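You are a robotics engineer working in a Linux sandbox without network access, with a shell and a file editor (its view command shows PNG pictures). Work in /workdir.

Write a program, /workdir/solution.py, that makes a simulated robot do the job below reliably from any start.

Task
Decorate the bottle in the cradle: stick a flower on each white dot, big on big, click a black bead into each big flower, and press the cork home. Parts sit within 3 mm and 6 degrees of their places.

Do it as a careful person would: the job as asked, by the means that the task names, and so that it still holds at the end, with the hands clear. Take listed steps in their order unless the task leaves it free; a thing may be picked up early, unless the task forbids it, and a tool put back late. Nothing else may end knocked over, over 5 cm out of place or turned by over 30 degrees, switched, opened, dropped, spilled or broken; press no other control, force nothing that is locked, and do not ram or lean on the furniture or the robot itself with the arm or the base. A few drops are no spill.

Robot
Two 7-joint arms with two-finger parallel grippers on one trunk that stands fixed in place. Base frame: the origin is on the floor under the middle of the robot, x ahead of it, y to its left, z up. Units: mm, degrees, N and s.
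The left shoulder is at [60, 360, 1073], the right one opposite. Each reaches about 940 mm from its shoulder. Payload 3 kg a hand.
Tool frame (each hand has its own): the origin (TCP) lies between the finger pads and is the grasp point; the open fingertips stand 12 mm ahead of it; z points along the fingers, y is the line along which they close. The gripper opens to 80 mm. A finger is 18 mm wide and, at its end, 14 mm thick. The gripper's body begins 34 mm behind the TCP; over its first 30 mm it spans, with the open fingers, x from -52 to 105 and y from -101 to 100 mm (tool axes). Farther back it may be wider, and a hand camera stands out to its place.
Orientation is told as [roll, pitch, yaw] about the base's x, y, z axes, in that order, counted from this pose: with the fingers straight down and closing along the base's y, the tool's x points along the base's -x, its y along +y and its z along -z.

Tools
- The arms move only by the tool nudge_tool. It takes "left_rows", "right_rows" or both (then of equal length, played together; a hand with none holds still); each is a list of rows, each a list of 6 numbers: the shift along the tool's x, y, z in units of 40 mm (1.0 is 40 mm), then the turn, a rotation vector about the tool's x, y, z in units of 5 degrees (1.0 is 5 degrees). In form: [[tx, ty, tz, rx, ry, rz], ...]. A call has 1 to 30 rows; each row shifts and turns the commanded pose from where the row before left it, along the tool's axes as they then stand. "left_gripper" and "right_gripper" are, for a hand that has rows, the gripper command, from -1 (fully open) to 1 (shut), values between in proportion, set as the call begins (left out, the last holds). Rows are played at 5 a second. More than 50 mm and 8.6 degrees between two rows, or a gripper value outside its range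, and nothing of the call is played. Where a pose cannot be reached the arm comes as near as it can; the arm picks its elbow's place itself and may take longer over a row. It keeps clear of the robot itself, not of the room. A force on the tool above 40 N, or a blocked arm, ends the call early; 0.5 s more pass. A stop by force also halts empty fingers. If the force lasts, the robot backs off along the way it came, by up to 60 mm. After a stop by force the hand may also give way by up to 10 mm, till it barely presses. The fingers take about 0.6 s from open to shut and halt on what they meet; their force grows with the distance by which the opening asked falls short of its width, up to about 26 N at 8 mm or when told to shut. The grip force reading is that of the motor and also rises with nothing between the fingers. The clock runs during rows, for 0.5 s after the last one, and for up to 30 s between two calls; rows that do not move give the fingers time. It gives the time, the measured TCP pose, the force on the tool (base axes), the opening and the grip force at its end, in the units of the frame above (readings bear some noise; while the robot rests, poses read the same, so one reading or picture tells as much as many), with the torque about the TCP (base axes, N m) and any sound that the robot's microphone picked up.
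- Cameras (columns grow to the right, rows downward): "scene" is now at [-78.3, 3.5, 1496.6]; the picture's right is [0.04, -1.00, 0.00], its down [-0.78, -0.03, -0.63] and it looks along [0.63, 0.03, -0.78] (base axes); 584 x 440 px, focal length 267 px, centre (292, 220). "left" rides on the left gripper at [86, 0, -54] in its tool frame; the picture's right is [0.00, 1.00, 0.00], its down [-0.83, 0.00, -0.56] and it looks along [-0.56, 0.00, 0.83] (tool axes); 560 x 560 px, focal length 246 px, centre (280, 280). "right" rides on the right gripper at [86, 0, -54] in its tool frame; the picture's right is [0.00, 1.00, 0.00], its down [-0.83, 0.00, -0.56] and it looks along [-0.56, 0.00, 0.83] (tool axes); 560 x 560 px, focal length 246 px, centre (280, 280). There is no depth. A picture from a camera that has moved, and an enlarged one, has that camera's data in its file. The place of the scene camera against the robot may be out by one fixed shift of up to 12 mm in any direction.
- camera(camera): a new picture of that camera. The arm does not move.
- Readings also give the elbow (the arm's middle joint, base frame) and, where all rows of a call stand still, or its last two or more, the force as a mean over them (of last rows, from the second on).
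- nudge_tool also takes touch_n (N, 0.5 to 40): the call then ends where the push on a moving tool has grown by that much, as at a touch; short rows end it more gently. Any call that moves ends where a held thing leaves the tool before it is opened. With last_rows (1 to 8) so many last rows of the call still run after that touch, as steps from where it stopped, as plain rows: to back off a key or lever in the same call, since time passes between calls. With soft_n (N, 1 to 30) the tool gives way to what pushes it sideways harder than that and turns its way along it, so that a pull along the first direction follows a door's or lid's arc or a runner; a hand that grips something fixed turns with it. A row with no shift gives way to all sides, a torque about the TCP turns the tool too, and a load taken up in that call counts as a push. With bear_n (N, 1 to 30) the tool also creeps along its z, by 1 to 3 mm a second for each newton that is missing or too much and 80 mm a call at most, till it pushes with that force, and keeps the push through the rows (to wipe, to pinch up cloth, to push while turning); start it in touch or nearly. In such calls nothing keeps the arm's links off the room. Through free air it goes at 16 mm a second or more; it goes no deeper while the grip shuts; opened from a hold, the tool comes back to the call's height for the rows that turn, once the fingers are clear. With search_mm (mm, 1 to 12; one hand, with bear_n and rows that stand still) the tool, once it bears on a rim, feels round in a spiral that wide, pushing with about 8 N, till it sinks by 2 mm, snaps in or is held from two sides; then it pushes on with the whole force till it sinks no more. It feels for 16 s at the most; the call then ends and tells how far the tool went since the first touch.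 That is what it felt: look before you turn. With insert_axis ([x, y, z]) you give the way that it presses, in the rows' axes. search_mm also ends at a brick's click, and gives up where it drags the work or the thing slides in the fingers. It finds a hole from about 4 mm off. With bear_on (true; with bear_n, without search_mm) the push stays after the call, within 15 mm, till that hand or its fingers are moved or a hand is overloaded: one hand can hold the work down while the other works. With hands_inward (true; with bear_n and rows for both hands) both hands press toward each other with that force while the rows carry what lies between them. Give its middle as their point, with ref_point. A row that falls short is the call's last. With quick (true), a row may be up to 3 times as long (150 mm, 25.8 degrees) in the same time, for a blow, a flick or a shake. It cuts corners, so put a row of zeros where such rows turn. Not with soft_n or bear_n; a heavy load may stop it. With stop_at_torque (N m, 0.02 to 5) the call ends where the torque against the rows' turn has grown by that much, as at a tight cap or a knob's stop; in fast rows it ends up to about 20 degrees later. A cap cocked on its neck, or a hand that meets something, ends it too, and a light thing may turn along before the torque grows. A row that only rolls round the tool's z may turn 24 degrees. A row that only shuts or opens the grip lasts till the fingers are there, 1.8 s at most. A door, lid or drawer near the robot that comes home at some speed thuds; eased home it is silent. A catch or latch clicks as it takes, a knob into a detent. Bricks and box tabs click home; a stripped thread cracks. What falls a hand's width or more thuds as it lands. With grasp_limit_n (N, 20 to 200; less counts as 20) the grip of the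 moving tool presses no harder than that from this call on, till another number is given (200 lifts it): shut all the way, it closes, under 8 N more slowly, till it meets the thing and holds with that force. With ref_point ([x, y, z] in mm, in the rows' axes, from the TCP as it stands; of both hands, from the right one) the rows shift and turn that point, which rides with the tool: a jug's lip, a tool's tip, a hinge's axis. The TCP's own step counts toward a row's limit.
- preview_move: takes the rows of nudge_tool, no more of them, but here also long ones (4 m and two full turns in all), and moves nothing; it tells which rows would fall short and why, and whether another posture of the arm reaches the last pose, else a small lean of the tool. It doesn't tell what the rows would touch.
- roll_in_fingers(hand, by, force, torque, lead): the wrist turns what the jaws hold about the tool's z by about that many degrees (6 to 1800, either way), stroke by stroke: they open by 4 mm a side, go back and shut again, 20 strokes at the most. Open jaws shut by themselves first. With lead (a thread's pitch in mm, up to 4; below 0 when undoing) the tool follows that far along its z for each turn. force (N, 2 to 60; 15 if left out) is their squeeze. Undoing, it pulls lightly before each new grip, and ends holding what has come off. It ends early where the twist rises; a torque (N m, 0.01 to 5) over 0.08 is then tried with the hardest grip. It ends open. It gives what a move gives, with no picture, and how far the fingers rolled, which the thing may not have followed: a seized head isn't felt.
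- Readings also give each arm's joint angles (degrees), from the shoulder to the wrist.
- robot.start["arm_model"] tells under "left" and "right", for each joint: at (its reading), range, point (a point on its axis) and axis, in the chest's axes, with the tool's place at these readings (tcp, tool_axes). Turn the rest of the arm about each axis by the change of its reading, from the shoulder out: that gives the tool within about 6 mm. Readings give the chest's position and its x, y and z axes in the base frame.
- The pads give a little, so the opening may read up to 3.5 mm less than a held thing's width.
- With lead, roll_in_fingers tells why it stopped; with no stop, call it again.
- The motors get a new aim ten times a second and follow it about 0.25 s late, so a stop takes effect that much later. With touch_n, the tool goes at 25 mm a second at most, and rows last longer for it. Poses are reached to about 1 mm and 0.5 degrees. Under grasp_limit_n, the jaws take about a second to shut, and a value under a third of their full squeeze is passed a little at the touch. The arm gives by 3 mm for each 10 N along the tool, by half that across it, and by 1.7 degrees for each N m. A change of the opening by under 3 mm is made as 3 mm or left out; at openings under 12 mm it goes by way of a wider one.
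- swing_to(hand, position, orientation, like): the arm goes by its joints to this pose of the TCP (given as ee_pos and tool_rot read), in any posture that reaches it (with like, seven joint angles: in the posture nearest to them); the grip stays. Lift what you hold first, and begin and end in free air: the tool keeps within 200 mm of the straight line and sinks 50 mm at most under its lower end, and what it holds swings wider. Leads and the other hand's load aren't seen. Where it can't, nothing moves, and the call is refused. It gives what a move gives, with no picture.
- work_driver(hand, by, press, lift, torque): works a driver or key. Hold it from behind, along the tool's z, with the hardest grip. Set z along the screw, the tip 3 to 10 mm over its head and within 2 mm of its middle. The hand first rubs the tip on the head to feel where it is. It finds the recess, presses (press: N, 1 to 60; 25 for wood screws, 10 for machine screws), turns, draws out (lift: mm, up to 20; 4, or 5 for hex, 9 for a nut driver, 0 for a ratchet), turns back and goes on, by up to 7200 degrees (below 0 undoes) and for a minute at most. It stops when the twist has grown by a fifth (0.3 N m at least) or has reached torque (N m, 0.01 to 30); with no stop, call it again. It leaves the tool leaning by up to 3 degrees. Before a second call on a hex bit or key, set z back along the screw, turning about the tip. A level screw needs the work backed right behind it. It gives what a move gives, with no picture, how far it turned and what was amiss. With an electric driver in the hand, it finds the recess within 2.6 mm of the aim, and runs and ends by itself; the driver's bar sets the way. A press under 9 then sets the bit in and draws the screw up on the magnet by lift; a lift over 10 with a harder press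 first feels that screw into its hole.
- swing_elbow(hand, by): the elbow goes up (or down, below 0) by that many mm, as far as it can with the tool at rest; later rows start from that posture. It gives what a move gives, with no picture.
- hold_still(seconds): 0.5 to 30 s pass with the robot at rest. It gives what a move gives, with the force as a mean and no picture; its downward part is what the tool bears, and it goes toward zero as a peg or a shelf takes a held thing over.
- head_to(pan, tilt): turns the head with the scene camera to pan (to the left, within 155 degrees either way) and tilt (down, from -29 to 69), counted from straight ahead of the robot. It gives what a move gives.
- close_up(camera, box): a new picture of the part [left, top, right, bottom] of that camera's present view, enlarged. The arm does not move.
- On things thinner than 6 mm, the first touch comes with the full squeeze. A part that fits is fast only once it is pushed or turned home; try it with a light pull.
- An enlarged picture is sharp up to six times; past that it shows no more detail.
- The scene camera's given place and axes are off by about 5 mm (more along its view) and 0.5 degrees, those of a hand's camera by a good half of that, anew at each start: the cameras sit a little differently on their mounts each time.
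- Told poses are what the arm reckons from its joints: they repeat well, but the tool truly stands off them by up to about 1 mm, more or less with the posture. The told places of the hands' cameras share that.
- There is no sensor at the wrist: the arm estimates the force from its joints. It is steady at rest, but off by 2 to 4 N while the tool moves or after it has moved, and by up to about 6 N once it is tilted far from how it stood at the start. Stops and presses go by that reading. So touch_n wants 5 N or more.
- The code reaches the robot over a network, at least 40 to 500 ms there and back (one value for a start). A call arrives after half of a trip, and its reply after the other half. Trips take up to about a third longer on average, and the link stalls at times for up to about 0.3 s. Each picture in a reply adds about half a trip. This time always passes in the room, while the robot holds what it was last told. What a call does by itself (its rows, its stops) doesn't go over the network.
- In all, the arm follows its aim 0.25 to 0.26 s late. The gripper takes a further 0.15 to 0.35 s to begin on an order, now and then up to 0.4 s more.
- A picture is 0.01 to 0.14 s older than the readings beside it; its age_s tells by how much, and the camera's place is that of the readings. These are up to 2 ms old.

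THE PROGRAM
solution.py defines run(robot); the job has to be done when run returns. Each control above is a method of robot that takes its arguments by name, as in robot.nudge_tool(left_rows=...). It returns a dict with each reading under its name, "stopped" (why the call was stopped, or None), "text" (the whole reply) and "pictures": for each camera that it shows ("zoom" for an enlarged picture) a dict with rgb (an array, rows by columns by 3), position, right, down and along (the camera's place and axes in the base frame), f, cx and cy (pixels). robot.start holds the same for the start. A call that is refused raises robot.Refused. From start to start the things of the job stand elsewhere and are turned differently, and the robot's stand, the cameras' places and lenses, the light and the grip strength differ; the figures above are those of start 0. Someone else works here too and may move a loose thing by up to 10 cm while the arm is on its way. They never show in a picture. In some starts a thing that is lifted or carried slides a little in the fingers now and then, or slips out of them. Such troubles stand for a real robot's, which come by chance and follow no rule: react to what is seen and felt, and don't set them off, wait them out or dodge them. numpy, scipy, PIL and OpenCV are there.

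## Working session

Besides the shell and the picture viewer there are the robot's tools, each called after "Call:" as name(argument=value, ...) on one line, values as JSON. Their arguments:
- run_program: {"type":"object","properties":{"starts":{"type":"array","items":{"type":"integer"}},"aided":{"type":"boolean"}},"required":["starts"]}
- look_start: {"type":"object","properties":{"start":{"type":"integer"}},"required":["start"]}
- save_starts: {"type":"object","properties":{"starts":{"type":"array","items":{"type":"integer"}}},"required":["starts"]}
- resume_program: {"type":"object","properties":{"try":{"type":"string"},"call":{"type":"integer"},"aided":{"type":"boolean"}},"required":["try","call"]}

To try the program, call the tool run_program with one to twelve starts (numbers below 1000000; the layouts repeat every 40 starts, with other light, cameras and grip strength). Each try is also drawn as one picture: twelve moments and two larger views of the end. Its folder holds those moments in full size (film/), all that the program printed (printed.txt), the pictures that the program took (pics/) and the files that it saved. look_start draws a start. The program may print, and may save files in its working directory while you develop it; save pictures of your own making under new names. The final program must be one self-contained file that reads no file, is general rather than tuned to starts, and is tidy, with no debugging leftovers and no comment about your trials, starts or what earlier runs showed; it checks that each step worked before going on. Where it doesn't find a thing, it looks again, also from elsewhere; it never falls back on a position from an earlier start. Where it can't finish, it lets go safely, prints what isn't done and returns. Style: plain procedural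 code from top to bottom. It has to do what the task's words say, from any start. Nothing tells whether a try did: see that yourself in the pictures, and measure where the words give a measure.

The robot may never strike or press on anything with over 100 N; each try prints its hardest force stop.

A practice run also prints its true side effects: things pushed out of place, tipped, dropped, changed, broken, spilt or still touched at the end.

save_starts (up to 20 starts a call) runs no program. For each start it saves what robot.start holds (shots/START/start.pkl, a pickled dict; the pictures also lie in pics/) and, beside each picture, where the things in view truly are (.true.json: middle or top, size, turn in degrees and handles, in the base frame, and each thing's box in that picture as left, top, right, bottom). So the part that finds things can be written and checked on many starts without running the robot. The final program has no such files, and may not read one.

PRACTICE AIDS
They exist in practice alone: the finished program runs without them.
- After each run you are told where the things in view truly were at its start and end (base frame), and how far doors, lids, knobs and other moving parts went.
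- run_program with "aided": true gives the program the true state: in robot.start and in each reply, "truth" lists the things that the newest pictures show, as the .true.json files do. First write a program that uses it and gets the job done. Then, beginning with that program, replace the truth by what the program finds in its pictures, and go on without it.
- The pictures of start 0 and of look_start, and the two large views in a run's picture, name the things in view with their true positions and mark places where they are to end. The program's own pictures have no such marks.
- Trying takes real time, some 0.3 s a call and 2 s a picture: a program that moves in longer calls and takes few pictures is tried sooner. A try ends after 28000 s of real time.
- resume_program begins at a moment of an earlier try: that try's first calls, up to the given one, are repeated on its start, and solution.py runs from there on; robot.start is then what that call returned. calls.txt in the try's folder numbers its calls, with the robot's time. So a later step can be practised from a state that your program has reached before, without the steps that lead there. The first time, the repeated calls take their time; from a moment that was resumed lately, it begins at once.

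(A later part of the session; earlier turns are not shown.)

Call:
run_program(starts=[34,111,119,96,104,118,92,93], aided=true)

```text
start 34: the program ran to its end; ended at 1122 s after 698 calls; force stops 0; side effects: none; picture: runs/053_start34/film.png
truly, at the start (base frame, mm): big resin flower middle [523.0, -183.0, 769.0], turned -78.0 degrees; big resin flower middle [610.0, -72.0, 773.0], turned 46.0 degrees; big resin flower middle [660.0, -38.0, 775.0], turned -175.0 degrees; small resin flower middle [693.0, -85.0, 775.0], turned 30.0 degrees; small resin flower middle [448.0, -64.0, 773.0], turned 125.0 degrees; centre bead middle [473.0, 191.0, 775.0], turned -123.0 degrees; centre bead middle [424.0, 29.0, 775.0], turned -125.0 degrees; bottle cork middle [373.0, 199.0, 785.0], turned -134.0 degrees; fan vanes middle [680.0, 439.0, 959.0], turned to 0.0 degrees (shut 0.0, open 180.0); banding wheel plate middle [749.0, 269.0, 809.0], turned to -0.0 degrees (shut 0.0, open 180.0); test card middle [502.0, 304.0, 760.0], turned -40.0 degrees; fan middle [653.0, 484.0, 909.0], turned 31.0 degrees; stem-painted bottle middle [525.0, 41.0, 791.0], turned 45.0 degrees; fan speed dial middle [686.0, 429.0, 807.0], turned to 0.0 degrees (shut 0.0, open 120.0); banding wheel middle [749.0, 269.0, 777.0], turned -45.0 degrees; money plant middle [825.0, 39.0, 842.0], turned -45.0 degrees
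truly, at the end (base frame, mm): big resin flower middle [552.0, 2.0, 818.0], turned -170.0 degrees; big resin flower middle [509.0, 27.0, 818.0], turned 78.0 degrees; big resin flower middle [549.0, 47.0, 818.0], turned -174.0 degrees; small resin flower middle [595.0, -19.0, 818.0], turned 12.0 degrees; small resin flower middle [563.0, -34.0, 818.0], turned 29.0 degrees; small resin flower middle [586.0, 17.0, 818.0], turned 102.0 degrees; centre bead middle [552.0, 2.0, 825.0], turned -158.0 degrees; centre bead middle [509.0, 27.0, 825.0], turned -166.0 degrees; centre bead middle [549.0, 47.0, 825.0], turned 107.0 degrees; bottle cork middle [461.0, 106.0, 791.0], turned -135.0 degrees; stem-painted bottle middle [534.0, 31.0, 791.0], turned 45.0 degrees; flower project board middle [535.0, -11.0, 776.0], turned -45.0 degrees; test card middle [502.0, 304.0, 760.0], turned -40.0 degrees; banding wheel plate middle [749.0, 269.0, 809.0], turned to -0.0 degrees (shut 0.0, open 180.0); banding wheel middle [749.0, 269.0, 777.0], turned -45.0 degrees; money plant middle [825.0, 39.0, 842.0], turned -45.0 degrees
truly, parts that move: fan vanes turns from 0 (shut) to 180 (open) degrees: 0 at the start, 0 to 0 on the way, 0 at the end; banding wheel plate turns from 0 (shut) to 180 (open) degrees: -0 at the start, -0 to -0 on the way, -0 at the end; fan speed dial turns from 0 (shut) to 120 (open) degrees: 0 at the start, 0 to 0 on the way, 0 at the end; ink pad lid turns from 0 (shut) to 150 (open) degrees: -0 at the start, -0 to -0 on the way, -0 at the end

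start 111: the program ran to its end; ended at 3093 s after 1841 calls; force stops 0; side effects: none; picture: runs/053_start111/film.png
truly, at the start (base frame, mm): big resin flower middle [749.0, -48.0, 773.0], turned 169.0 degrees; big resin flower middle [837.0, -316.0, 764.0], turned -56.0 degrees; big resin flower middle [695.0, -259.0, 771.0], turned 81.0 degrees; small resin flower middle [848.0, -88.0, 774.0], turned 148.0 degrees; small resin flower middle [706.0, 115.0, 773.0], turned -33.0 degrees; small resin flower middle [685.0, 41.0, 764.0], turned 177.0 degrees; centre bead middle [686.0, 188.0, 766.0], turned 73.0 degrees; centre bead middle [767.0, 44.0, 775.0], turned 123.0 degrees; centre bead middle [793.0, 337.0, 766.0], turned 85.0 degrees; bottle cork middle [854.0, 276.0, 785.0], turned -180.0 degrees; stem-painted bottle middle [850.0, 57.0, 791.0], turned 0.0 degrees; flower project board middle [820.0, 30.0, 776.0], turned -90.0 degrees
truly, at the end (base frame, mm): big resin flower middle [827.0, 64.0, 817.0], turned 173.0 degrees; big resin flower middle [841.0, 18.0, 817.0], turned 18.0 degrees; big resin flower middle [870.0, 50.0, 817.0], turned -1.0 degrees; small resin flower middle [1054.0, 20.0, 764.0], turned 69.0 degrees; small resin flower middle [856.0, -29.0, 817.0], turned -28.0 degrees; small resin flower middle [823.0, -17.0, 817.0], turned 149.0 degrees; centre bead middle [841.0, 18.0, 825.0], turned 152.0 degrees; centre bead middle [870.0, 50.0, 825.0], turned -164.0 degrees; centre bead middle [827.0, 64.0, 825.0], turned -87.0 degrees; bottle cork middle [848.0, 154.0, 791.0], turned 180.0 degrees
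truly, parts that move: banding wheel plate turns from 0 (shut) to 180 (open) degrees: -0 at the start, -0 to -0 on the way, -0 at the end; fan vanes turns from 0 (shut) to 180 (open) degrees: 0 at the start, 0 to 0 on the way, 0 at the end; fan speed dial turns from 0 (shut) to 120 (open) degrees: 0 at the start, 0 to 0 on the way, 0 at the end

start 119: the program ran to its end; ended at 969 s after 678 calls; force stops 0; side effects: none; picture: runs/053_start119/film.png
truly, at the start (base frame, mm): big resin flower middle [651.0, -57.0, 773.0], turned -110.0 degrees; big resin flower middle [715.0, -176.0, 773.0], turned -173.0 degrees; big resin flower middle [646.0, -130.0, 772.0], turned 74.0 degrees; small resin flower middle [815.0, -261.0, 775.0], turned -79.0 degrees; small resin flower middle [699.0, -115.0, 773.0], turned 67.0 degrees; small resin flower middle [691.0, -297.0, 774.0], turned 145.0 degrees; centre bead middle [761.0, 135.0, 775.0], turned -132.0 degrees; centre bead middle [707.0, -55.0, 775.0], turned -142.0 degrees; centre bead middle [719.0, 171.0, 775.0], turned 151.0 degrees; bottle cork middle [804.0, 126.0, 785.0], turned -180.0 degrees; flower project board middle [770.0, -120.0, 776.0], turned -90.0 degrees; stem-painted bottle middle [800.0, -93.0, 791.0], turned 0.0 degrees
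truly, at the end (base frame, mm): big resin flower middle [823.0, -98.0, 817.0], turned 101.0 degrees; big resin flower middle [779.0, -84.0, 817.0], turned 126.0 degrees; big resin flower middle [793.0, -130.0, 817.0], turned -14.0 degrees; small resin flower middle [828.0, -145.0, 817.0], turned -12.0 degrees; small resin flower middle [775.0, -165.0, 817.0], turned 83.0 degrees; small resin flower middle [809.0, -177.0, 818.0], turned -112.0 degrees; centre bead middle [793.0, -130.0, 825.0], turned 143.0 degrees; centre bead middle [823.0, -98.0, 825.0], turned -170.0 degrees; centre bead middle [779.0, -84.0, 825.0], turned -136.0 degrees; bottle cork middle [801.0, 6.0, 791.0], turned 180.0 degrees
truly, parts that move: banding wheel plate turns from 0 (shut) to 180 (open) degrees: -0 at the start, -0 to -0 on the way, -0 at the end; fan vanes turns from 0 (shut) to 180 (open) degrees: 0 at the start, 0 to 0 on the way, 0 at the end; fan speed dial turns from 0 (shut) to 120 (open) degrees: 0 at the start, 0 to 0 on the way, 0 at the end

start 96: the program ran to its end; ended at 927 s after 667 calls; force stops 0; side effects: none; picture: runs/053_start96/film.png
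truly, at the start (base frame, mm): big resin flower middle [634.0, -209.0, 774.0], turned -173.0 degrees; big resin flower middle [730.0, -383.0, 769.0], turned 70.0 degrees; big resin flower middle [633.0, -86.0, 773.0], turned -62.0 degrees; small resin flower middle [805.0, -441.0, 764.0], turned -180.0 degrees; small resin flower middle [677.0, -182.0, 773.0], turned 55.0 degrees; small resin flower middle [621.0, -270.0, 773.0], turned -138.0 degrees; centre bead middle [678.0, 204.0, 775.0], turned -69.0 degrees; centre bead middle [792.0, 195.0, 775.0], turned -110.0 degrees; centre bead middle [618.0, -175.0, 775.0], turned -99.0 degrees; bottle cork middle [754.0, 176.0, 785.0], turned -180.0 degrees; stem-painted bottle middle [750.0, -43.0, 791.0], turned 0.0 degrees; flower project board middle [720.0, -70.0, 776.0], turned -90.0 degrees
truly, at the end (base frame, mm): big resin flower middle [772.0, -30.0, 818.0], turned -153.0 degrees; big resin flower middle [741.0, -63.0, 818.0], turned 76.0 degrees; big resin flower middle [726.0, -17.0, 818.0], turned -100.0 degrees; small resin flower middle [759.0, -110.0, 818.0], turned -178.0 degrees; small resin flower middle [777.0, -77.0, 818.0], turned 158.0 degrees; small resin flower middle [725.0, -98.0, 818.0], turned -130.0 degrees; centre bead middle [726.0, -17.0, 825.0], turned -175.0 degrees; centre bead middle [741.0, -63.0, 825.0], turned -163.0 degrees; centre bead middle [772.0, -30.0, 825.0], turned 164.0 degrees; bottle cork middle [744.0, 73.0, 791.0], turned -178.0 degrees; stem-painted bottle middle [748.0, -31.0, 791.0], turned 2.0 degrees; flower project board middle [718.0, -82.0, 776.0], turned -90.0 degrees; test card middle [920.0, 160.0, 760.0], turned -85.0 degrees; banding wheel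 plate middle [1070.0, -40.0, 809.0], turned to -0.0 degrees (shut 0.0, open 180.0); banding wheel middle [1070.0, -40.0, 777.0], turned -90.0 degrees; money plant middle [961.0, -256.0, 842.0], turned -90.0 degrees
truly, parts that move: banding wheel plate turns from 0 (shut) to 180 (open) degrees: -0 at the start, -0 to -0 on the way, -0 at the end; fan vanes turns from 0 (shut) to 180 (open) degrees: 0 at the start, 0 to 0 on the way, 0 at the end; fan speed dial turns from 0 (shut) to 120 (open) degrees: 0 at the start, 0 to 0 on the way, 0 at the end

start 104: the program ran to its end; ended at 1195 s after 730 calls; force stops 0; side effects: none; picture: runs/053_start104/film.png
truly, at the start (base frame, mm): big resin flower middle [633.0, -155.0, 764.0], turned -21.0 degrees; big resin flower middle [583.0, 41.0, 774.0], turned -173.0 degrees; big resin flower middle [759.0, -91.0, 773.0], turned 60.0 degrees; small resin flower middle [587.0, 136.0, 773.0], turned -96.0 degrees; small resin flower middle [695.0, 75.0, 773.0], turned -150.0 degrees; small resin flower middle [712.0, -203.0, 764.0], turned 95.0 degrees; centre bead middle [562.0, 222.0, 775.0], turned -149.0 degrees; centre bead middle [710.0, 387.0, 775.0], turned -125.0 degrees; centre bead middle [543.0, 230.0, 768.0], turned 129.0 degrees; bottle cork middle [704.0, 426.0, 785.0], turned -180.0 degrees; stem-painted bottle middle [700.0, 207.0, 791.0], turned 0.0 degrees; flower project board middle [670.0, 180.0, 776.0], turned -90.0 degrees; test card middle [870.0, 410.0, 760.0], turned -85.0 degrees
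truly, at the end (base frame, mm): big resin flower middle [690.0, 157.0, 817.0], turned -109.0 degrees; big resin flower middle [676.0, 204.0, 817.0], turned -175.0 degrees; big resin flower middle [720.0, 189.0, 818.0], turned 35.0 degrees; small resin flower middle [673.0, 121.0, 817.0], turned -97.0 degrees; small resin flower middle [724.0, 141.0, 817.0], turned -115.0 degrees; small resin flower middle [705.0, 110.0, 817.0], turned -169.0 degrees; centre bead middle [720.0, 189.0, 825.0], turned 87.0 degrees; centre bead middle [676.0, 204.0, 825.0], turned 143.0 degrees; centre bead middle [690.0, 157.0, 825.0], turned -93.0 degrees; bottle cork middle [700.0, 292.0, 791.0], turned 179.0 degrees; stem-painted bottle middle [699.0, 188.0, 791.0], turned -1.0 degrees; flower project board middle [670.0, 160.0, 776.0], turned -90.0 degrees; test card middle [870.0, 410.0, 760.0], turned -85.0 degrees; banding wheel plate middle [1020.0, 210.0, 809.0], turned to -0.0 degrees (shut 0.0, open 180.0); banding wheel middle [1020.0, 210.0, 777.0], turned -90.0 degrees; money plant middle [911.0, -6.0, 842.0], turned -90.0 degrees
truly, parts that move: banding wheel plate turns from 0 (shut) to 180 (open) degrees: -0 at the start, -0 to -0 on the way, -0 at the end; fan vanes turns from 0 (shut) to 180 (open) degrees: 0 at the start, 0 to 0 on the way, 0 at the end; fan speed dial turns from 0 (shut) to 120 (open) degrees: 0 at the start, 0 to 0 on the way, 0 at the end

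start 118: the program ran to its end; ended at 1026 s after 680 calls; force stops 0; side effects: none; picture: runs/053_start118/film.png
truly, at the start (base frame, mm): big resin flower middle [730.0, -151.0, 772.0], turned 141.0 degrees; big resin flower middle [445.0, -1.0, 773.0], turned -132.0 degrees; big resin flower middle [480.0, 43.0, 773.0], turned -36.0 degrees; small resin flower middle [660.0, -53.0, 775.0], turned 32.0 degrees; small resin flower middle [600.0, 3.0, 773.0], turned -63.0 degrees; small resin flower middle [579.0, -105.0, 773.0], turned 156.0 degrees; centre bead middle [407.0, 333.0, 775.0], turned -64.0 degrees; centre bead middle [429.0, 199.0, 775.0], turned -40.0 degrees; centre bead middle [481.0, -35.0, 775.0], turned -40.0 degrees; bottle cork middle [373.0, 269.0, 785.0], turned -135.0 degrees; stem-painted bottle middle [525.0, 111.0, 791.0], turned 45.0 degrees; flower project board middle [523.0, 71.0, 776.0], turned -45.0 degrees; test card middle [502.0, 375.0, 760.0], turned -40.0 degrees; fan vanes middle [680.0, 509.0, 959.0], turned to 0.0 degrees (shut 0.0, open 180.0); banding wheel plate middle [750.0, 339.0, 809.0], turned to -0.0 degrees (shut 0.0, open 180.0); money plant middle [825.0, 109.0, 842.0], turned -45.0 degrees
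truly, at the end (base frame, mm): big resin flower middle [552.0, 70.0, 818.0], turned 147.0 degrees; big resin flower middle [552.0, 114.0, 818.0], turned -132.0 degrees; big resin flower middle [511.0, 93.0, 818.0], turned -36.0 degrees; small resin flower middle [565.0, 32.0, 818.0], turned 29.0 degrees; small resin flower middle [588.0, 84.0, 818.0], turned -30.0 degrees; small resin flower middle [597.0, 48.0, 818.0], turned -169.0 degrees; centre bead middle [511.0, 93.0, 825.0], turned -100.0 degrees; centre bead middle [552.0, 114.0, 825.0], turned 102.0 degrees; centre bead middle [552.0, 70.0, 825.0], turned -175.0 degrees; bottle cork middle [462.0, 172.0, 791.0], turned -135.0 degrees; stem-painted bottle middle [536.0, 98.0, 791.0], turned 45.0 degrees; flower project board middle [536.0, 57.0, 776.0], turned -45.0 degrees; test card middle [502.0, 375.0, 760.0], turned -40.0 degrees; banding wheel plate middle [750.0, 339.0, 809.0], turned to -0.0 degrees (shut 0.0, open 180.0); banding wheel middle [750.0, 339.0, 777.0], turned -45.0 degrees; money plant middle [825.0, 109.0, 842.0], turned -45.0 degrees
truly, parts that move: fan vanes turns from 0 (shut) to 180 (open) degrees: 0 at the start, 0 to 0 on the way, 0 at the end; banding wheel plate turns from 0 (shut) to 180 (open) degrees: -0 at the start, -0 to -0 on the way, -0 at the end; ink pad lid turns from 0 (shut) to 150 (open) degrees: -0 at the start, -0 to -0 on the way, -0 at the end; fan speed dial turns from 0 (shut) to 120 (open) degrees: 0 at the start, 0 to 0 on the way, 0 at the end

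start 92: the program ran to its end; ended at 1176 s after 815 calls; force stops 0; side effects: none; picture: runs/053_start92/film.png
truly, at the start (base frame, mm): big resin flower middle [735.0, -210.0, 775.0], turned 160.0 degrees; big resin flower middle [689.0, -270.0, 771.0], turned -162.0 degrees; big resin flower middle [661.0, -222.0, 773.0], turned 121.0 degrees; small resin flower middle [670.0, -167.0, 773.0], turned -15.0 degrees; small resin flower middle [865.0, -346.0, 764.0], turned 77.0 degrees; small resin flower middle [781.0, -303.0, 774.0], turned -16.0 degrees; centre bead middle [483.0, 86.0, 775.0], turned -130.0 degrees; centre bead middle [558.0, 167.0, 775.0], turned -155.0 degrees; centre bead middle [582.0, -98.0, 775.0], turned -172.0 degrees; bottle cork middle [515.0, 128.0, 785.0], turned -134.0 degrees; test card middle [643.0, 234.0, 760.0], turned -40.0 degrees; stem-painted bottle middle [666.0, -30.0, 791.0], turned 45.0 degrees; flower project board middle [665.0, -70.0, 776.0], turned -45.0 degrees; fan vanes middle [821.0, 368.0, 959.0], turned to 0.0 degrees (shut 0.0, open 180.0); fan middle [794.0, 413.0, 909.0], turned 31.0 degrees
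truly, at the end (base frame, mm): big resin flower middle [690.0, -24.0, 818.0], turned -143.0 degrees; big resin flower middle [690.0, -67.0, 818.0], turned -68.0 degrees; big resin flower middle [649.0, -45.0, 818.0], turned 120.0 degrees; small resin flower middle [728.0, -53.0, 818.0], turned 73.0 degrees; small resin flower middle [737.0, -89.0, 818.0], turned 66.0 degrees; small resin flower middle [704.0, -105.0, 818.0], turned -12.0 degrees; centre bead middle [690.0, -67.0, 825.0], turned -171.0 degrees; centre bead middle [649.0, -45.0, 825.0], turned -151.0 degrees; centre bead middle [690.0, -24.0, 825.0], turned 116.0 degrees; bottle cork middle [600.0, 33.0, 791.0], turned -134.0 degrees; stem-painted bottle middle [674.0, -40.0, 791.0], turned 46.0 degrees; flower project board middle [676.0, -82.0, 776.0], turned -45.0 degrees; test card middle [643.0, 234.0, 760.0], turned -40.0 degrees; banding wheel plate middle [891.0, 198.0, 809.0], turned to -0.0 degrees (shut 0.0, open 180.0); banding wheel middle [891.0, 198.0, 777.0], turned -45.0 degrees; money plant middle [967.0, -32.0, 842.0], turned -45.0 degrees
truly, parts that move: fan vanes turns from 0 (shut) to 180 (open) degrees: 0 at the start, 0 to 0 on the way, 0 at the end; ink pad lid turns from 0 (shut) to 150 (open) degrees: -0 at the start, -0 to -0 on the way, -0 at the end; banding wheel plate turns from 0 (shut) to 180 (open) degrees: -0 at the start, -0 to -0 on the way, -0 at the end; fan speed dial turns from 0 (shut) to 120 (open) degrees: 0 at the start, 0 to 0 on the way, 0 at the end

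start 93: the program ran to its end; ended at 1140 s after 733 calls; force stops 0; side effects: none; picture: runs/053_start93/film.png
truly, at the start (base frame, mm): big resin flower middle [537.0, 268.0, 773.0], turned -88.0 degrees; big resin flower middle [830.0, -123.0, 772.0], turned -88.0 degrees; big resin flower middle [724.0, -27.0, 775.0], turned -88.0 degrees; small resin flower middle [556.0, -85.0, 764.0], turned 47.0 degrees; small resin flower middle [717.0, -173.0, 773.0], turned 162.0 degrees; small resin flower middle [481.0, 4.0, 769.0], turned -116.0 degrees; centre bead middle [544.0, 36.0, 775.0], turned -173.0 degrees; centre bead middle [428.0, 102.0, 776.0], turned -120.0 degrees; centre bead middle [466.0, 192.0, 775.0], turned 75.0 degrees; bottle cork middle [444.0, 269.0, 785.0], turned -135.0 degrees; stem-painted bottle middle [596.0, 111.0, 791.0], turned 45.0 degrees; test card middle [573.0, 375.0, 760.0], turned -40.0 degrees; flower project board middle [594.0, 71.0, 776.0], turned -45.0 degrees; fan vanes middle [751.0, 509.0, 959.0], turned to 0.0 degrees (shut 0.0, open 180.0); banding wheel plate middle [820.0, 339.0, 809.0], turned to -0.0 degrees (shut 0.0, open 180.0); fan middle [724.0, 554.0, 909.0], turned 31.0 degrees
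truly, at the end (base frame, mm): big resin flower middle [581.0, 94.0, 818.0], turned -91.0 degrees; big resin flower middle [623.0, 70.0, 818.0], turned -73.0 degrees; big resin flower middle [622.0, 115.0, 818.0], turned -79.0 degrees; small resin flower middle [634.0, 32.0, 818.0], turned 77.0 degrees; small resin flower middle [667.0, 48.0, 818.0], turned -169.0 degrees; small resin flower middle [659.0, 85.0, 818.0], turned -120.0 degrees; centre bead middle [622.0, 115.0, 825.0], turned 96.0 degrees; centre bead middle [581.0, 94.0, 825.0], turned 151.0 degrees; centre bead middle [623.0, 70.0, 825.0], turned -160.0 degrees; bottle cork middle [534.0, 173.0, 791.0], turned -136.0 degrees; stem-painted bottle middle [607.0, 98.0, 791.0], turned 44.0 degrees; flower project board middle [608.0, 56.0, 776.0], turned -45.0 degrees; test card middle [573.0, 375.0, 760.0], turned -40.0 degrees; banding wheel plate middle [820.0, 339.0, 809.0], turned to -0.0 degrees (shut 0.0, open 180.0); banding wheel middle [820.0, 339.0, 777.0], turned -45.0 degrees; money plant middle [896.0, 109.0, 842.0], turned -45.0 degrees
truly, parts that move: fan vanes turns from 0 (shut) to 180 (open) degrees: 0 at the start, 0 to 0 on the way, 0 at the end; banding wheel plate turns from 0 (shut) to 180 (open) degrees: -0 at the start, -0 to -0 on the way, -0 at the end; ink pad lid turns from 0 (shut) to 150 (open) degrees: -0 at the start, -0 to -0 on the way, -0 at the end; fan speed dial turns from 0 (shut) to 120 (open) degrees: 0 at the start, 0 to 0 on the way, 0 at the end
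```

```bash
cd /workdir; for d in runs/053_*; do echo $d; grep -v "^  \|^Trace\|^Refused\|^swing\|felt\|^closer" $d/out.txt | sed 's/ bench .*//; s/ z26 t0//g; s/ z34 t0//g' | cut -c1-200 | uniq -c | cut -c6-; done
```

```text
runs/053_start104
 1 HOME 1111111111 tries [1, 1, 1, 2, 2, 2, 2, 2, 2, 1] real 1226
 1 FINAL bi 0.9, bi 1.6, bi 1.5 z27 t0, sm 0.8, sm 0.5, sm 1.2, be 1.5, be 1.6, be 0.9, cork [-104.    0.    0.] t90 y180
 1 TILT None None [62, 62, 62, 62, 62, 62, 28] big v-8 HELD, big v-23 HELD, big v22 HELD, small v-25 HELD, small v27 HELD, small v8 HELD
runs/053_start111
 2 ! fill: the flower did not get down to its dot
 1 ! fill: the flower did not stay on the middle of its dot
 1 off big [3.2 0.3] by False home 0 after own
 1 slid small [ 0.1 -0.2] by [-0.8 -0.4] home 1 after own
 1 slid small [ 1.  -0.6] by [ 0.9 -0.4] home 1 after own
 1 off small [ 1.8 -2.2] by [ 0.8 -1.6] home 1 after own
 1 slid small [-0.9 -1.8] by [-0.9 -0.3] home 1 after cork
 1 slid small [-0.  -1.4] by [-1.1 -0.1] home 1 after cork
 1 off small [-0.8 -2.6] by [ 0.1 -0.8] home 1 after own
 1 off small [ 0.7 -2.7] by [ 0.2 -2.6] home 1 after own
 1 gone small 0.00
 5 ! fill: no loose small flower was found
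 1 off small [-0.7 -2.2] by [-0.4 -1.2] home 1 after own
 1 HOME 1110111111 tries [1, 1, 1, 12, 9, 2, 2, 2, 2, 1] real 2721
 1 FINAL bi 0.9, bi 0.9, bi 1.5, sm 179.6 z-27 t180, sm 1.2, sm 0.9, be 0.9, be 1.5, be 0.9, cork [-105.    0.    0.] t90 y180
 1 ! tilt_test: it found no way there; nothing moved
runs/053_start118
 1 ! fill: the small flower is no longer where it was
 1 HOME 1111111111 tries [1, 1, 1, 3, 2, 2, 2, 2, 2, 1] real 1076
 1 FINAL bi 0.3, bi 0.4, bi 0.4, sm 1.1, sm 0.4, sm 1.3, be 0.4, be 0.4, be 0.3, cork [-104.7   -0.     0. ] t90 y180
 1 TILT None None [62, 62, 62, 62, 62, 62, 28] big v-8 HELD, big v23 HELD, big v-21 HELD, small v-25 HELD, small v27 HELD, small v8 HELD
runs/053_start119
 1 HOME 1111111111 tries [1, 1, 1, 2, 2, 2, 2, 2, 2, 1] real 1086
 1 FINAL bi 0.8, bi 0.9, bi 0.9, sm 0.9, sm 0.9, sm 1.3 z27 t0, be 0.9, be 0.8, be 0.9, cork [-105.    1.    0.] t90 y180
 1 ! tilt_test: it found no way there; nothing moved
runs/053_start34
 1 slid small [-0.6 -0.6] by [-0.7 -1. ] home 1 after own
 1 HOME 1111111111 tries [1, 1, 1, 3, 2, 2, 2, 2, 2, 1] real 1184
 1 FINAL bi 1.2, bi 0.6, bi 2.4, sm 0.9, sm 1.0, sm 1.3, be 0.6, be 2.4, cork [-103.9   -0.7    0. ] t90 y180
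 1 TILT None None [61, 61, 61, 61, 61, 61, 29] big v-8 HELD, big v-22 HELD, big v21 HELD, small v8 HELD, small v-26 HELD, small v26 HELD
runs/053_start92
 1 ! fill: the stem of the bead did not find the hole
 1 off big [-0.4  3.3] by [-1.2  2.5] home 1 after bead
 1 HOME 1111111111 tries [1, 1, 1, 2, 2, 2, 2, 2, 3, 1] real 1257
 1 FINAL bi 1.4 z27 t0, bi 1.2, bi 1.0 z27 t0, sm 0.8, sm 0.1, sm 1.3, be 1.2, be 1.0, be 1.4, cork [-103.9   -0.7    0. ] t90 y180
 1 TILT None None [56, 56, 56, 56, 56, 56, 34] big v22 HELD, big v-8 HELD, big v-23 HELD, small v28 HELD, small v8 HELD, small v-25 HELD
runs/053_start93
 1 HOME 1111111111 tries [1, 1, 1, 2, 2, 2, 2, 2, 2, 1] real 1222
 1 FINAL bi 1.2, bi 0.3, bi 0.4, sm 1.2, sm 0.9, sm 1.0, be 0.4, be 1.2, be 0.3, cork [-103.9    0.7    0. ] t90 y180
 1 TILT None None [62, 62, 62, 62, 62, 62, 28] big v-21 HELD, big v-8 HELD, big v23 HELD, small v-27 HELD, small v8 HELD, small v28 HELD
runs/053_start96
 1 HOME 1111111111 tries [1, 1, 1, 2, 2, 2, 2, 2, 2, 1] real 1012
 1 FINAL bi 0.8, bi 0.1, bi 1.1, sm 0.8, sm 0.2, sm 0.5, be 1.1, be 0.1, be 0.8, cork [-104.     0.8    0. ] t90 y180
 1 TILT None None [44, 44, 44, 44, 44, 44, 46] big v24 HELD, big v-8 HELD, big v-22 HELD, small v8 HELD, small v27 HELD, small v-26 HELD
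```

```bash
cd /workdir; grep -v " seat p\|parked\|swung\|swing\|TRUE\|push " runs/053_start111/log.txt | sed -n '/SEAT small/,$p' | cut -c1-170 | head -90
```

```text
SEAT small [48. 26. 22.] try 0 t 741
  fit p83 small [146  -4 -18] tilt 1 m 0.78 err [-0.4  1.1  0.2] tt 4
  plan right [ 846  -88  787    0   45 -122] op 23 cost 7.3 c [-7.5  0.5 10.3]
    x right None [814 -99 849   0  30 200] [ 846  -88  817    0   45 -122] [ -10   59   35   82  -60   24 -147] right hand would fall short: row 5, 6, 7, 8, 9, 10, 11, 12
    x right 0 [814 -99 849   0  30 200] [ 846  -88  817    0   45 -122] [ -10   59   35   82  -60   24 -147] right hand would fall short: row 7, 8, 9, 10, 11, 12, 13, 14,
  hover p85 small [147  -3 -18] tilt 0 m 0.89 err [0.  0.4 0.1] tt 4
   at grip [-0.  -0.8 -0.2 -0.2 -0.2  0.1]
    x right None [ 846  -89  811    0   45 -122] [847   2 853   0  45 198] [ 33  67 -28  66  90  44  83] right hand would fall short: row 3, 4, 5, 6, 7, 8, 9, 10, 11, 12,
    x right 0 [ 846  -89  811    0   45 -122] [847   2 853   0  45 198] [ 33  67 -28  66  90  44  83] right hand would fall short: row 3, 4, 5, 6, 7, 8, 9, 10, 11, 12, 13
  held p86 small [57  0 47] tilt 3 m 0.73 err [-0.1  0.3 -0.2] tt 4 c [-6.8  0.4 10.8] d [0.1 0.4 0.1] dang 3.4
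   dot [-0.2 -0.4  0. ] 6.0 1.0
  contact p88 small [48 24 26] tilt 1 m 0.69 err [0.  0.8 0.3] tt 2 off [-0.9  0.2  0.1  0.4  0.2  0.3] miss [-0.6  0.6 -0. ]
  released p89 small [48 24 26] tilt 1 m 0.77 err [-0.1  0.6  1.3] tt 0 miss [-0.7  0.5 -0. ]
  check p90 [ 0.4 -0.2  0. ] yaw -0.5 misfit 0.33 paint 1.00 right [  32   55   -6   62   -1   34 -169]
SEAT small [48. 26. 22.] try 1 t 813
    x right None [821  48 954   0  30 200] [868  11 852  -3 -52  14] [  32   55   -6   62   -1   34 -169] right hand would fall short: row 2, 3, 4, 5, 6, 7 (row 2: the ar
    x right 0 [821  48 954   0  30 200] [868  11 852  -3 -52  14] [  32   55   -6   62   -1   34 -169] right hand would fall short: row 2, 3, 4, 5, 6, 7, 8, 9, 10, 11, 12
   press pose [867.7  11.2 838.2  -2.5 -52.2  13.9]
   give [  0.   -2.3 -11.7] reached [863.1  12.2 837.2] [-0.5  0.2 18.4]
   pressed 0.0
    x right None [867  11 852  -2 -52  14] [821  48 953   0  30 200] [ 45  78 -33  56  34   4   5] right hand would fall short: row 4, 5, 6, 7, 8, 9, 10 (row 4: the arm i
    x right 0 [867  11 852  -2 -52  14] [821  48 953   0  30 200] [ 45  78 -33  56  34   4   5] right hand would fall short: row 3, 4, 5, 6, 7, 8, 9, 10, 11, 12, 13 (row 
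  check p91 [ 0.5 -0.2  0. ] yaw -0.5 misfit 0.32 paint 1.00 right [  33   55   -6   61    0   34 -170]
SEAT small [ 67. -27.  22.] try 0 t 860
  fit p93 small [  16 -165  -26] tilt 7 m 0.63 err [ 0.2 -0.   0.7] tt 0
  plan left [ 681   41  776    0   50 -165] op 23 cost 5.1 c [-6.3  0.5 10.2]
  hover p95 small [  16 -165  -26] tilt 1 m 0.74 err [-0.2  0.1  1. ] tt 0
   at grip [-0.2  0.1 -0.1 -0.1 -0.2 -0.1]
  held p96 small [ 71 -56  49] tilt 1 m 0.72 err [ 0.1 -0.   1.1] tt 0 c [-5.9  0.4 10.6] d [0.1 0.4 0.2] dang 1.6
   dot [-0.4  0.3  0. ] 6.1 1.0
  contact p98 small [ 67 -26  26] tilt 0 m 0.78 err [-0.2  0.2 -0.6] tt 1 off [ 0.3 -0.2  1.   0.1  0.2  0.1] miss [ 0.  -0.2 -0. ]
  released p99 small [ 68 -26  26] tilt 0 m 0.82 err [-0.2  0.1  0.4] tt 0 miss [-0.  -0.3 -0. ]
  check p100 [-0.  -0.2  0. ] yaw -0.3 misfit 0.39 paint 1.00 left [  11   46   16   78  -38   34 -133]
SEAT small [ 67. -27.  22.] try 1 t 915
   press pose [ 830.9  -10.5  837.4    1.7   22.7 -191.3]
   give [ -2.1   1.2 -12.9] reached [831.   -9.8 836.5] [-0.4  0.8 18.2]
   pressed -0.1
  check p101 [ 0.1 -0.4  0. ] yaw -0.3 misfit 0.40 paint 1.00 left [   0   47   27   81  -35   28 -159]
# slid small [ 0.1 -0.2] by [-0.8 -0.4] home 1 after own
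SEAT small [ 67. -27.  22.] try 2 t 948
   press pose [ 830.3   -9.9  837.4    2.5   22.9 -197. ]
   give [ -1.1   1.9 -11.4] reached [829.7  -9.5 836.4] [ 0.9  0.  18.4]
   pressed -0.0
  check p102 [-0.1 -0.3  0. ] yaw -0.2 misfit 0.34 paint 1.00 left [   0   47   27   81  -36   29 -159]
# slid small [ 1.  -0.6] by [ 0.9 -0.4] home 1 after own
SEAT small [ 67. -27.  22.] try 3 t 980
   press pose [ 830.   -10.6  837.4    2.5   22.9 -197. ]
   give [ -1.9   1.3 -14.7] reached [829.4 -10.8 836.6] [ 0.5 -0.7 19. ]
   pressed -0.2
  check p103 [-0.1 -0.3  0. ] yaw -0.3 misfit 0.36 paint 1.00 left [   0   47   26   81  -36   28 -158]
# off small [ 1.8 -2.2] by [ 0.8 -1.6] home 1 after own
SEAT small [ 67. -27.  22.] try 4 t 1017
  plan right [821 -12 829   0 -30  42] op 23 cost 5.2 c [ 5.2  0.5 11. ]
    x right None [ 814  -45  892    0   30 -100] [821 -12 859   0 -30  42] [ 29  58 -18  62  51  56  93] right hand would fall short: row 2, 3, 4, 5 (row 2: the arm is st
    x right 0 [ 814  -45  892    0   30 -100] [821 -12 859   0 -30  42] [ 29  58 -18  62  51  56  93] right hand would fall short: row 2, 3, 4, 5, 6, 7, 8, 9 (row 2: join
  hover p105 small [ 67 -28  26] tilt 0 m 0.79 err [2.  1.8 0.5] tt 0
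   at grip [-0.2 -0.3 -0.1  0.4 -0.2 -0.2]
  held p106 small [55 -8 50] tilt 1 m 0.82 err [1.9 2.6 0.4] tt 1 c [ 4.7 -0.  10.8] d [-0.1 -0.  -0.2] dang 0.8
   dot [-0.5 -0.5  0. ] 6.1 1.0
  contact p108 small [ 67 -28  26] tilt 0 m 0.59 err [0.2 1.1 0.3] tt 0 off [ 1.3  0.7 -0.7  0.1 -0.4 -0.3] miss [-0.5  0.4 -0. ]
  released p109 small [ 67 -28  26] tilt 0 m 0.80 err [0.3 0.8 1.2] tt 0 miss [-0.3  0.  -0.1]
    x right None [823  -9 881   0 -30  30] [821  49 953   0  30 200] [ 30  55  -7  72  17  24 -16] right hand would fall short: row 3, 4, 5, 6, 7 (row 3: the arm is stret
    x right 0 [823  -9 881   0 -30  30] [821  49 953   0  30 200] [ 30  55  -7  72  17  24 -16] right hand would fall short: row 2, 3, 4, 5, 6, 7, 8, 9, 10 (row 2: the ar
  check p110 [ 0.2 -0.3  0. ] yaw -0.5 misfit 0.35 paint 1.00 right [  21   55   13   62  -23   35 -159]
SEAT small [ 67. -27.  22.] try 5 t 1072
   press pose [ 8.303e+02 -8.700e+00  8.382e+02 -8.000e-01  2.260e+01  1.856e+02]
   give [ -1.8  -1.9 -14.8] reached [829.6  -9.  837.1] [-0.5 -0.2 19.3]
   pressed 0.2
  check p111 [ 0.2 -0.3  0. ] yaw -0.5 misfit 0.35 paint 1.00 right [  21   56   12   61  -22   36 -159]
SEAT small [79.  7. 22.] try 0 t 1111
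  fit p113 small [ -57 -144  -17] tilt 3 m 0.89 err [ 0.1 -0.6  0.9] tt 0
  plan right [705 115 785   0  30 201] op 23 cost 5.7 c [-4.9  0.5 10.5]
  hover p115 small [ -58 -145  -18] tilt 0 m 0.89 err [-0.8  0.6  0.8] tt 0
   at grip [ 0.2  0.9  0.4  0.2 -0.1  0.1]
  held p116 small [ 88 -13  49] tilt 2 m 0.70 err [0.  0.5 0.4] tt 1 c [-5.4  0.2 10.8] d [0.1 0.2 0.2] dang 2.0
   dot [-0.2 -0.2  0. ] 6.1 1.0
  contact p118 small [79  6 26] tilt 0 m 0.46 err [-0.6  0.6  0.3] tt 2 off [-0.1  0.1 -0.6  0.3 -0.1  0.4] miss [ 0.1  0.1 -0. ]
  released p119 small [80  7 26] tilt 1 m 0.60 err [-0.2  0.5  1.3] tt 0 miss [ 0.5 -0.1 -0. ]
  check p120 [ 0.2 -0.   0. ] yaw -0.5 misfit 0.31 paint 1.00 right [  16   57   22   60  -33   38 -156]
SEAT small [79.  7. 22.] try 1 t 1178
   press pose [860.4 -19.8 838.6   0.   30.  204. ]
   give [ -2.1  -1.9 -13.8] reached [859.  -20.  837.5] [ 1.8  0.1 18.6]
   pressed 0.1
  check p121 [ 0.3 -0.6  0. ] yaw -0.6 misfit 0.34 paint 1.00 right [  16   57   22   61  -34   37 -155]
SEAT bead [ 2. 22. 31.] try 0 t 1212
  fit p125 bead [ 15 -85 -15] tilt 91 m 0.81 err [-0.1 -0.6  0.9] tt 90
  plan left [758  39 784   0 -30  24] op 19 cost 8.7 c [-2.7  0.  12.3]
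  hover p127 bead [ 16 -86 -15] tilt 90 m 0.70 err [-1.3 -1.1  0.5] tt 90
   at grip [ 0.2 -0.  -0.8  0.   0.   0. ]
    x left None [757  39 810   0 -30  24] [ 828   57  858    0   60 -180] [ 53  59 -32  85   2  26  61] left hand would fall short: row 5, 6, 7, 8 (row 5: the arm is stre
```

```bash
cd /workdir; grep -v " seat p.* b\|parked\|swung\|swing\|TRUE bo\|^    x " runs/053_start111/log.txt | sed -n '/SEAT cork/,$p' | cut -c1-150 | grep -v "seat p.* \(small \[\(6\|7\|8\)\|cork\)" | head -120
```

```text
SEAT cork [-103.   -1.    0.] try 0 t 1608
  fit p168 cork [-227    4   -5] tilt 90 m 0.85 err [-0.4  0.3  0.7] tt 90
  plan left [853 284 790  10   0 -90] op 37 cost 4.3 c [-0.  -0.6  5.2]
  hover p170 cork [-227    4   -5] tilt 90 m 0.83 err [-0.4  0.6  0.4] tt 90
   at grip [ 0.5  0.1 -0.5  0.1 -0.1  0.2]
  held p171 cork [-145   -1    5] tilt 91 m 0.74 err [-0.2  0.2  0.2] tt 90 c [ 0.4 -0.   5.3] d [ 0.5 -0.   0.7] dang 0.6
   brace [849. -77. 789. -14. -29.  97.]
  held p172 cork [-145   -1    5] tilt 91 m 0.74 err [-0.2  0.3  0.2] tt 90 c [ 0.3 -0.   5.2] d [-0.1  0.  -0.1] dang 0.2
   in [-6.6 -0.1 -0.1] [-0.7 -1.7 -0.5]
     push 0.0 [847.3 176.9 795.9] [-0.1  0.5 -0.7] False
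     push 2.7 [847.4 174.2 796. ] [ 0.2  1.3 -0.4] False
     push 5.8 [847.6 171.1 796.3] [0.2 2.4 0.3] False
     push 7.0 [847.6 169.9 796.2] [-0.4  4.8  0.3] False
     push 7.4 [847.8 169.5 796.2] [-1.4  9.4  1. ] False
     push 9.8 [847.4 167.1 796.2] [0.2 9.2 0.8] False
     push 11.3 [848.2 165.6 796.6] [-0.2 11.9  1.2] False
     push 13.0 [848.1 163.9 796.3] [ 0.2 14.   1.1] False
   SOUND heard: snap snap
     push 0.0 [848.  161.9 796.4] [-0.4 15.8  1.5] True
     push 0.0 [848.  161.9 796.4] [ 1.2 11.9  0.5] True
  check p173 [ 7.2 -1.6  0. ] yaw 0.0 misfit 0.66 paint 1.00 left [   9   46   19   78  -42   35 -131]
   seat p173 small [46 25 26] tilt 2 m 0.65 err [-0.5 -0.7  0.2] tt 0 off [-0.9 -1.8]
# slid small [-0.9 -1.8] by [-0.9 -0.3] home 1 after cork
   seat p173 small [ 67 -28  26] tilt 2 m 0.47 err [-1.1 -0.5  0.1] tt 0 off [-0.  -1.4]
# slid small [-0.  -1.4] by [-1.1 -0.1] home 1 after cork
SEAT small [47. 27. 22.] try 2 t 1697
   press pose [869.7   4.  837.7   1.9 -37.2 -13. ]
     push 0.0 [871.    3.5 841.4] [0. 0. 0.] False
     push 3.1 [870.2   4.4 838.3] [-0.1 -0.4 -0.3] False
     push 4.7 [869.3   4.2 836.8] [-0.3 -0.6  2.2] False
     push 4.7 [869.    4.2 836.8] [ 0.4 -0.9  5.3] False
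     push 4.7 [868.6   4.4 836.8] [ 2.7 -0.7  8.4] False
     push 4.8 [868.6   4.3 836.7] [ 1.1  0.5 13.2] False
     push 5.0 [868.4   4.4 836.6] [ 3.2  0.5 15.8] False
     push 5.0 [868.4   4.4 836.6] [ 2.9  0.8 17.2] False
     push 5.0 [868.3   4.4 836.6] [ 2.2  1.2 18.5] False
   give [ -3.    1.2 -15. ] reached [868.3   4.3 836.6] [ 1.9  1.3 18.6]
   pressed 0.1
  check p174 [ 0.1 -0.1  0. ] yaw 0.0 misfit 0.64 paint 1.00 left [  17   50   13   68  -42   48 -111]
   seat p174 small [46 24 26] tilt 2 m 0.69 err [-0.4 -0.9  0.2] tt 0 off [-0.8 -2.6]
# off small [-0.8 -2.6] by [ 0.1 -0.8] home 1 after own
   seat p174 small [ 67 -28  26] tilt 2 m 0.44 err [ 0.  -0.7  0.1] tt 0 off [ 0.1 -1.2]
SEAT small [47. 27. 22.] try 3 t 1741
  plan left [ 870    4  828    0   45 -198] op 23 cost 7.6 c [-6.5 -0.6  9.4]
  hover p176 small [46 24 26] tilt 2 m 0.87 err [-0.7 -0.1 -0.2] tt 0
   at grip [ 0.3  0.1  0.2  0.3 -0.2  0.2]
  held p177 small [39  1 49] tilt 2 m 0.67 err [ 0.1  0.5 -0.4] tt 1 c [-6.8  0.   9.5] d [0.1 0.  0.1] dang 2.4
   dot [0. 0. 0.] 6.0 1.0
  contact p179 small [47 26 27] tilt 0 m 0.79 err [-0.3  0.2 -0.6] tt 2 off [-0.1  0.  -0.3 -0.   0.4 -0.3] miss [ 0.2 -0.1 -0. ]
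  released p180 small [48 26 26] tilt 0 m 0.86 err [ 0.  -0.1  0.4] tt 0 miss [ 0.5 -0.4 -0. ]
  check p181 [-0.1 -0.3  0. ] yaw -0.1 misfit 0.65 paint 1.00 left [  -2   48   31   80  -41   30 -156]
   seat p181 small [48 26 26] tilt 0 m 0.68 err [-0.2 -0.1  0.4] tt 0 off [ 0.5 -0.1]
   seat p181 small [ 67 -28  26] tilt 2 m 0.49 err [-0.4 -0.3  0.1] tt 0 off [-0.1 -1.3]
SEAT small [47. 26. 22.] try 4 t 1776
   press pose [871.    2.4 837.9   2.9 -37.  -19.6]
     push 0.0 [872.9   1.9 841.2] [0. 0. 0.] False
     push 2.7 [872.1   2.2 838.5] [-0.4  1.4 -0.1] False
     push 3.7 [870.5   2.4 837.6] [-0.1  0.5  2. ] False
     push 4.8 [870.4   2.4 836.6] [-0.5  0.7  4.4] False
     push 4.9 [870.    2.6 836.5] [-0.2  1.   7.5] False
     push 4.7 [869.5   2.1 836.7] [ 0.5  0.7 11.7] False
     push 4.8 [869.    2.2 836.6] [ 0.2 -0.1 15. ] False
     push 4.9 [869.    2.2 836.5] [-0.3  0.4 17.1] False
     push 5.3 [868.4   2.5 836.2] [ 0.8  0.7 18.7] False
   give [ -2.4   2.  -15.7] reached [868.2   2.5 836.4] [ 0.   0.4 18.4]
   pressed 0.5
  check p182 [ 0.3 -0.5  0. ] yaw -0.1 misfit 0.61 paint 1.00 left [  16   50   15   68  -44   49 -110]
   seat p182 small [48 23 26] tilt 0 m 0.67 err [ 0.  -0.7  0.4] tt 0 off [ 0.7 -2.7]
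# off small [ 0.7 -2.7] by [ 0.2 -2.6] home 1 after own
   seat p182 small [ 67 -28  26] tilt 2 m 0.44 err [-0.6 -0.9  0.1] tt 0 off [ 0.  -1.3]
SEAT small [48. 26. 22.] try 5 t 1818
  plan right [870   2 828   0  45 179] op 23 cost 11.6 c [-6.4 -0.   9.3]
  hover p184 small [48 23 25] tilt 0 m 0.87 err [0.3 0.6 0.1] tt 0
   at grip [ 0.2 -0.3  0.7  0.   0.1  0.1]
  held p185 small [54 -1 49] tilt 3 m 0.81 err [-0.6  1.2 -0.4] tt 1 c [-7.3  0.4  9.3] d [-0.2  0.4 -0.3] dang 2.4
   dot [-0.2 -0.4  0. ] 6.0 1.0
  contact p187 small [48 26 26] tilt 0 m 0.74 err [-0.   1.3  0.3] tt 3 off [ 0.9  0.4 -0.7  0.1  0.1  0.6] miss [ 0.9  0.3 -0. ]
  released p188 small [48 26 26] tilt 1 m 0.77 err [-0.1  1.4  1.3] tt 0 miss [ 0.9  0.4 -0. ]
  check p189 [ 0.8 -0.3  0. ] yaw 0.1 misfit 0.67 paint 1.00 right [  19   54   14   63  -25   35 -159]
   seat p189 small [48 26 26] tilt 1 m 0.66 err [0.2 1.2 1.3] tt 0 off [-0.2 -0.1]
   seat p189 small [ 68 -28  26] tilt 3 m 0.48 err [-0.1  0.2  1. ] tt 0 off [-0.1 -1.4]
SEAT small [48. 27. 22.] try 6 t 1866
   press pose [867.7   4.2 838.2   0.  -52.4   0. ]
     push 0.0 [868.6   4.9 842. ] [0. 0. 0.] False
     push 3.5 [868.    4.5 838.5] [-1.2  0.1  0.1] False
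     push 4.7 [867.2   4.2 837.4] [-1.4  0.4  3.2] False
     push 4.9 [866.    4.9 837.3] [-1.3  0.9  5.8] False
     push 5.0 [865.1   5.7 837.2] [-1.2 -0.3 10.2] False
     push 5.2 [863.8   5.4 837.1] [-1.1  0.  14.6] False
     push 6.3 [862.6   6.4 836.1] [-1.6  0.1 17.1] False
     push 9.7 [861.2   5.4 832.8] [-4.7  0.9 14.9] False
     push 10.3 [861.6   5.2 832.1] [-2.3  1.1 17.5] False
     push 10.5 [861.6   5.2 831.9] [ 0.5  1.8 17.2] False
     push 10.5 [861.6   5.1 831.9] [ 0.2  1.5 18.5] False
   give [ -1.5  -2.2 -11.7] reached [861.6   5.1 831.8] [ 0.1  1.6 18.5]
   pressed 5.4
  check p190 [ 0.8 -0.4  0. ] yaw 0.2 misfit 0.59 paint 1.00 right [  18   54   15   64  -26   35 -158]
# closer small 0.00
   seat p191 small [48 26 26] tilt 1 m 0.00 err [ 34.1 -13.9   1.3] tt 0 off [-0.2 -0.1]
a small flower has left its place
# gone small 0.00
   seat p192 small [ 68 -28  26] tilt 3 m 0.51 err [0.1 0.  1. ] tt 0 off [-0.1 -1.2]
SEAT small [48. 26. 22.] try 7 t 1927
no loose small flower was found
# ! fill: no loose small flower was found
  check p230 [ 0.7 -0.4  0. ] yaw 0.2 misfit 0.58 paint 1.00 right [  13   56   24   63  -36   37 -154]
   seat p230 small [ 68 -28  26] tilt 3 m 0.48 err [0.2 0.3 1. ] tt 0 off [-0.2 -1.1]
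SEAT small [48. 26. 22.] try 8 t 2066
no loose small flower was found
# ! fill: no loose small flower was found
  check p268 [ 0.6 -0.6  0. ] yaw 0.2 misfit 0.62 paint 1.00 right [  10   58   30   63  -42   38 -151]
   seat p268 small [ 67 -28  26] tilt 3 m 0.51 err [0.1 0.4 1. ] tt 0 off [-0.2 -1.1]
SEAT small [48. 26. 22.] try 9 t 2207
no loose small flower was found
# ! fill: no loose small flower was found
  check p306 [ 0.8 -0.6  0. ] yaw 0.2 misfit 0.53 paint 1.00 right [   8   59   34   62  -47   40 -150]
   seat p306 small [ 68 -28  26] tilt 3 m 0.49 err [0.  0.  0.9] tt 0 off [-0.  -1.1]
SEAT small [48. 26. 22.] try 10 t 2344
no loose small flower was found
# ! fill: no loose small flower was found
```

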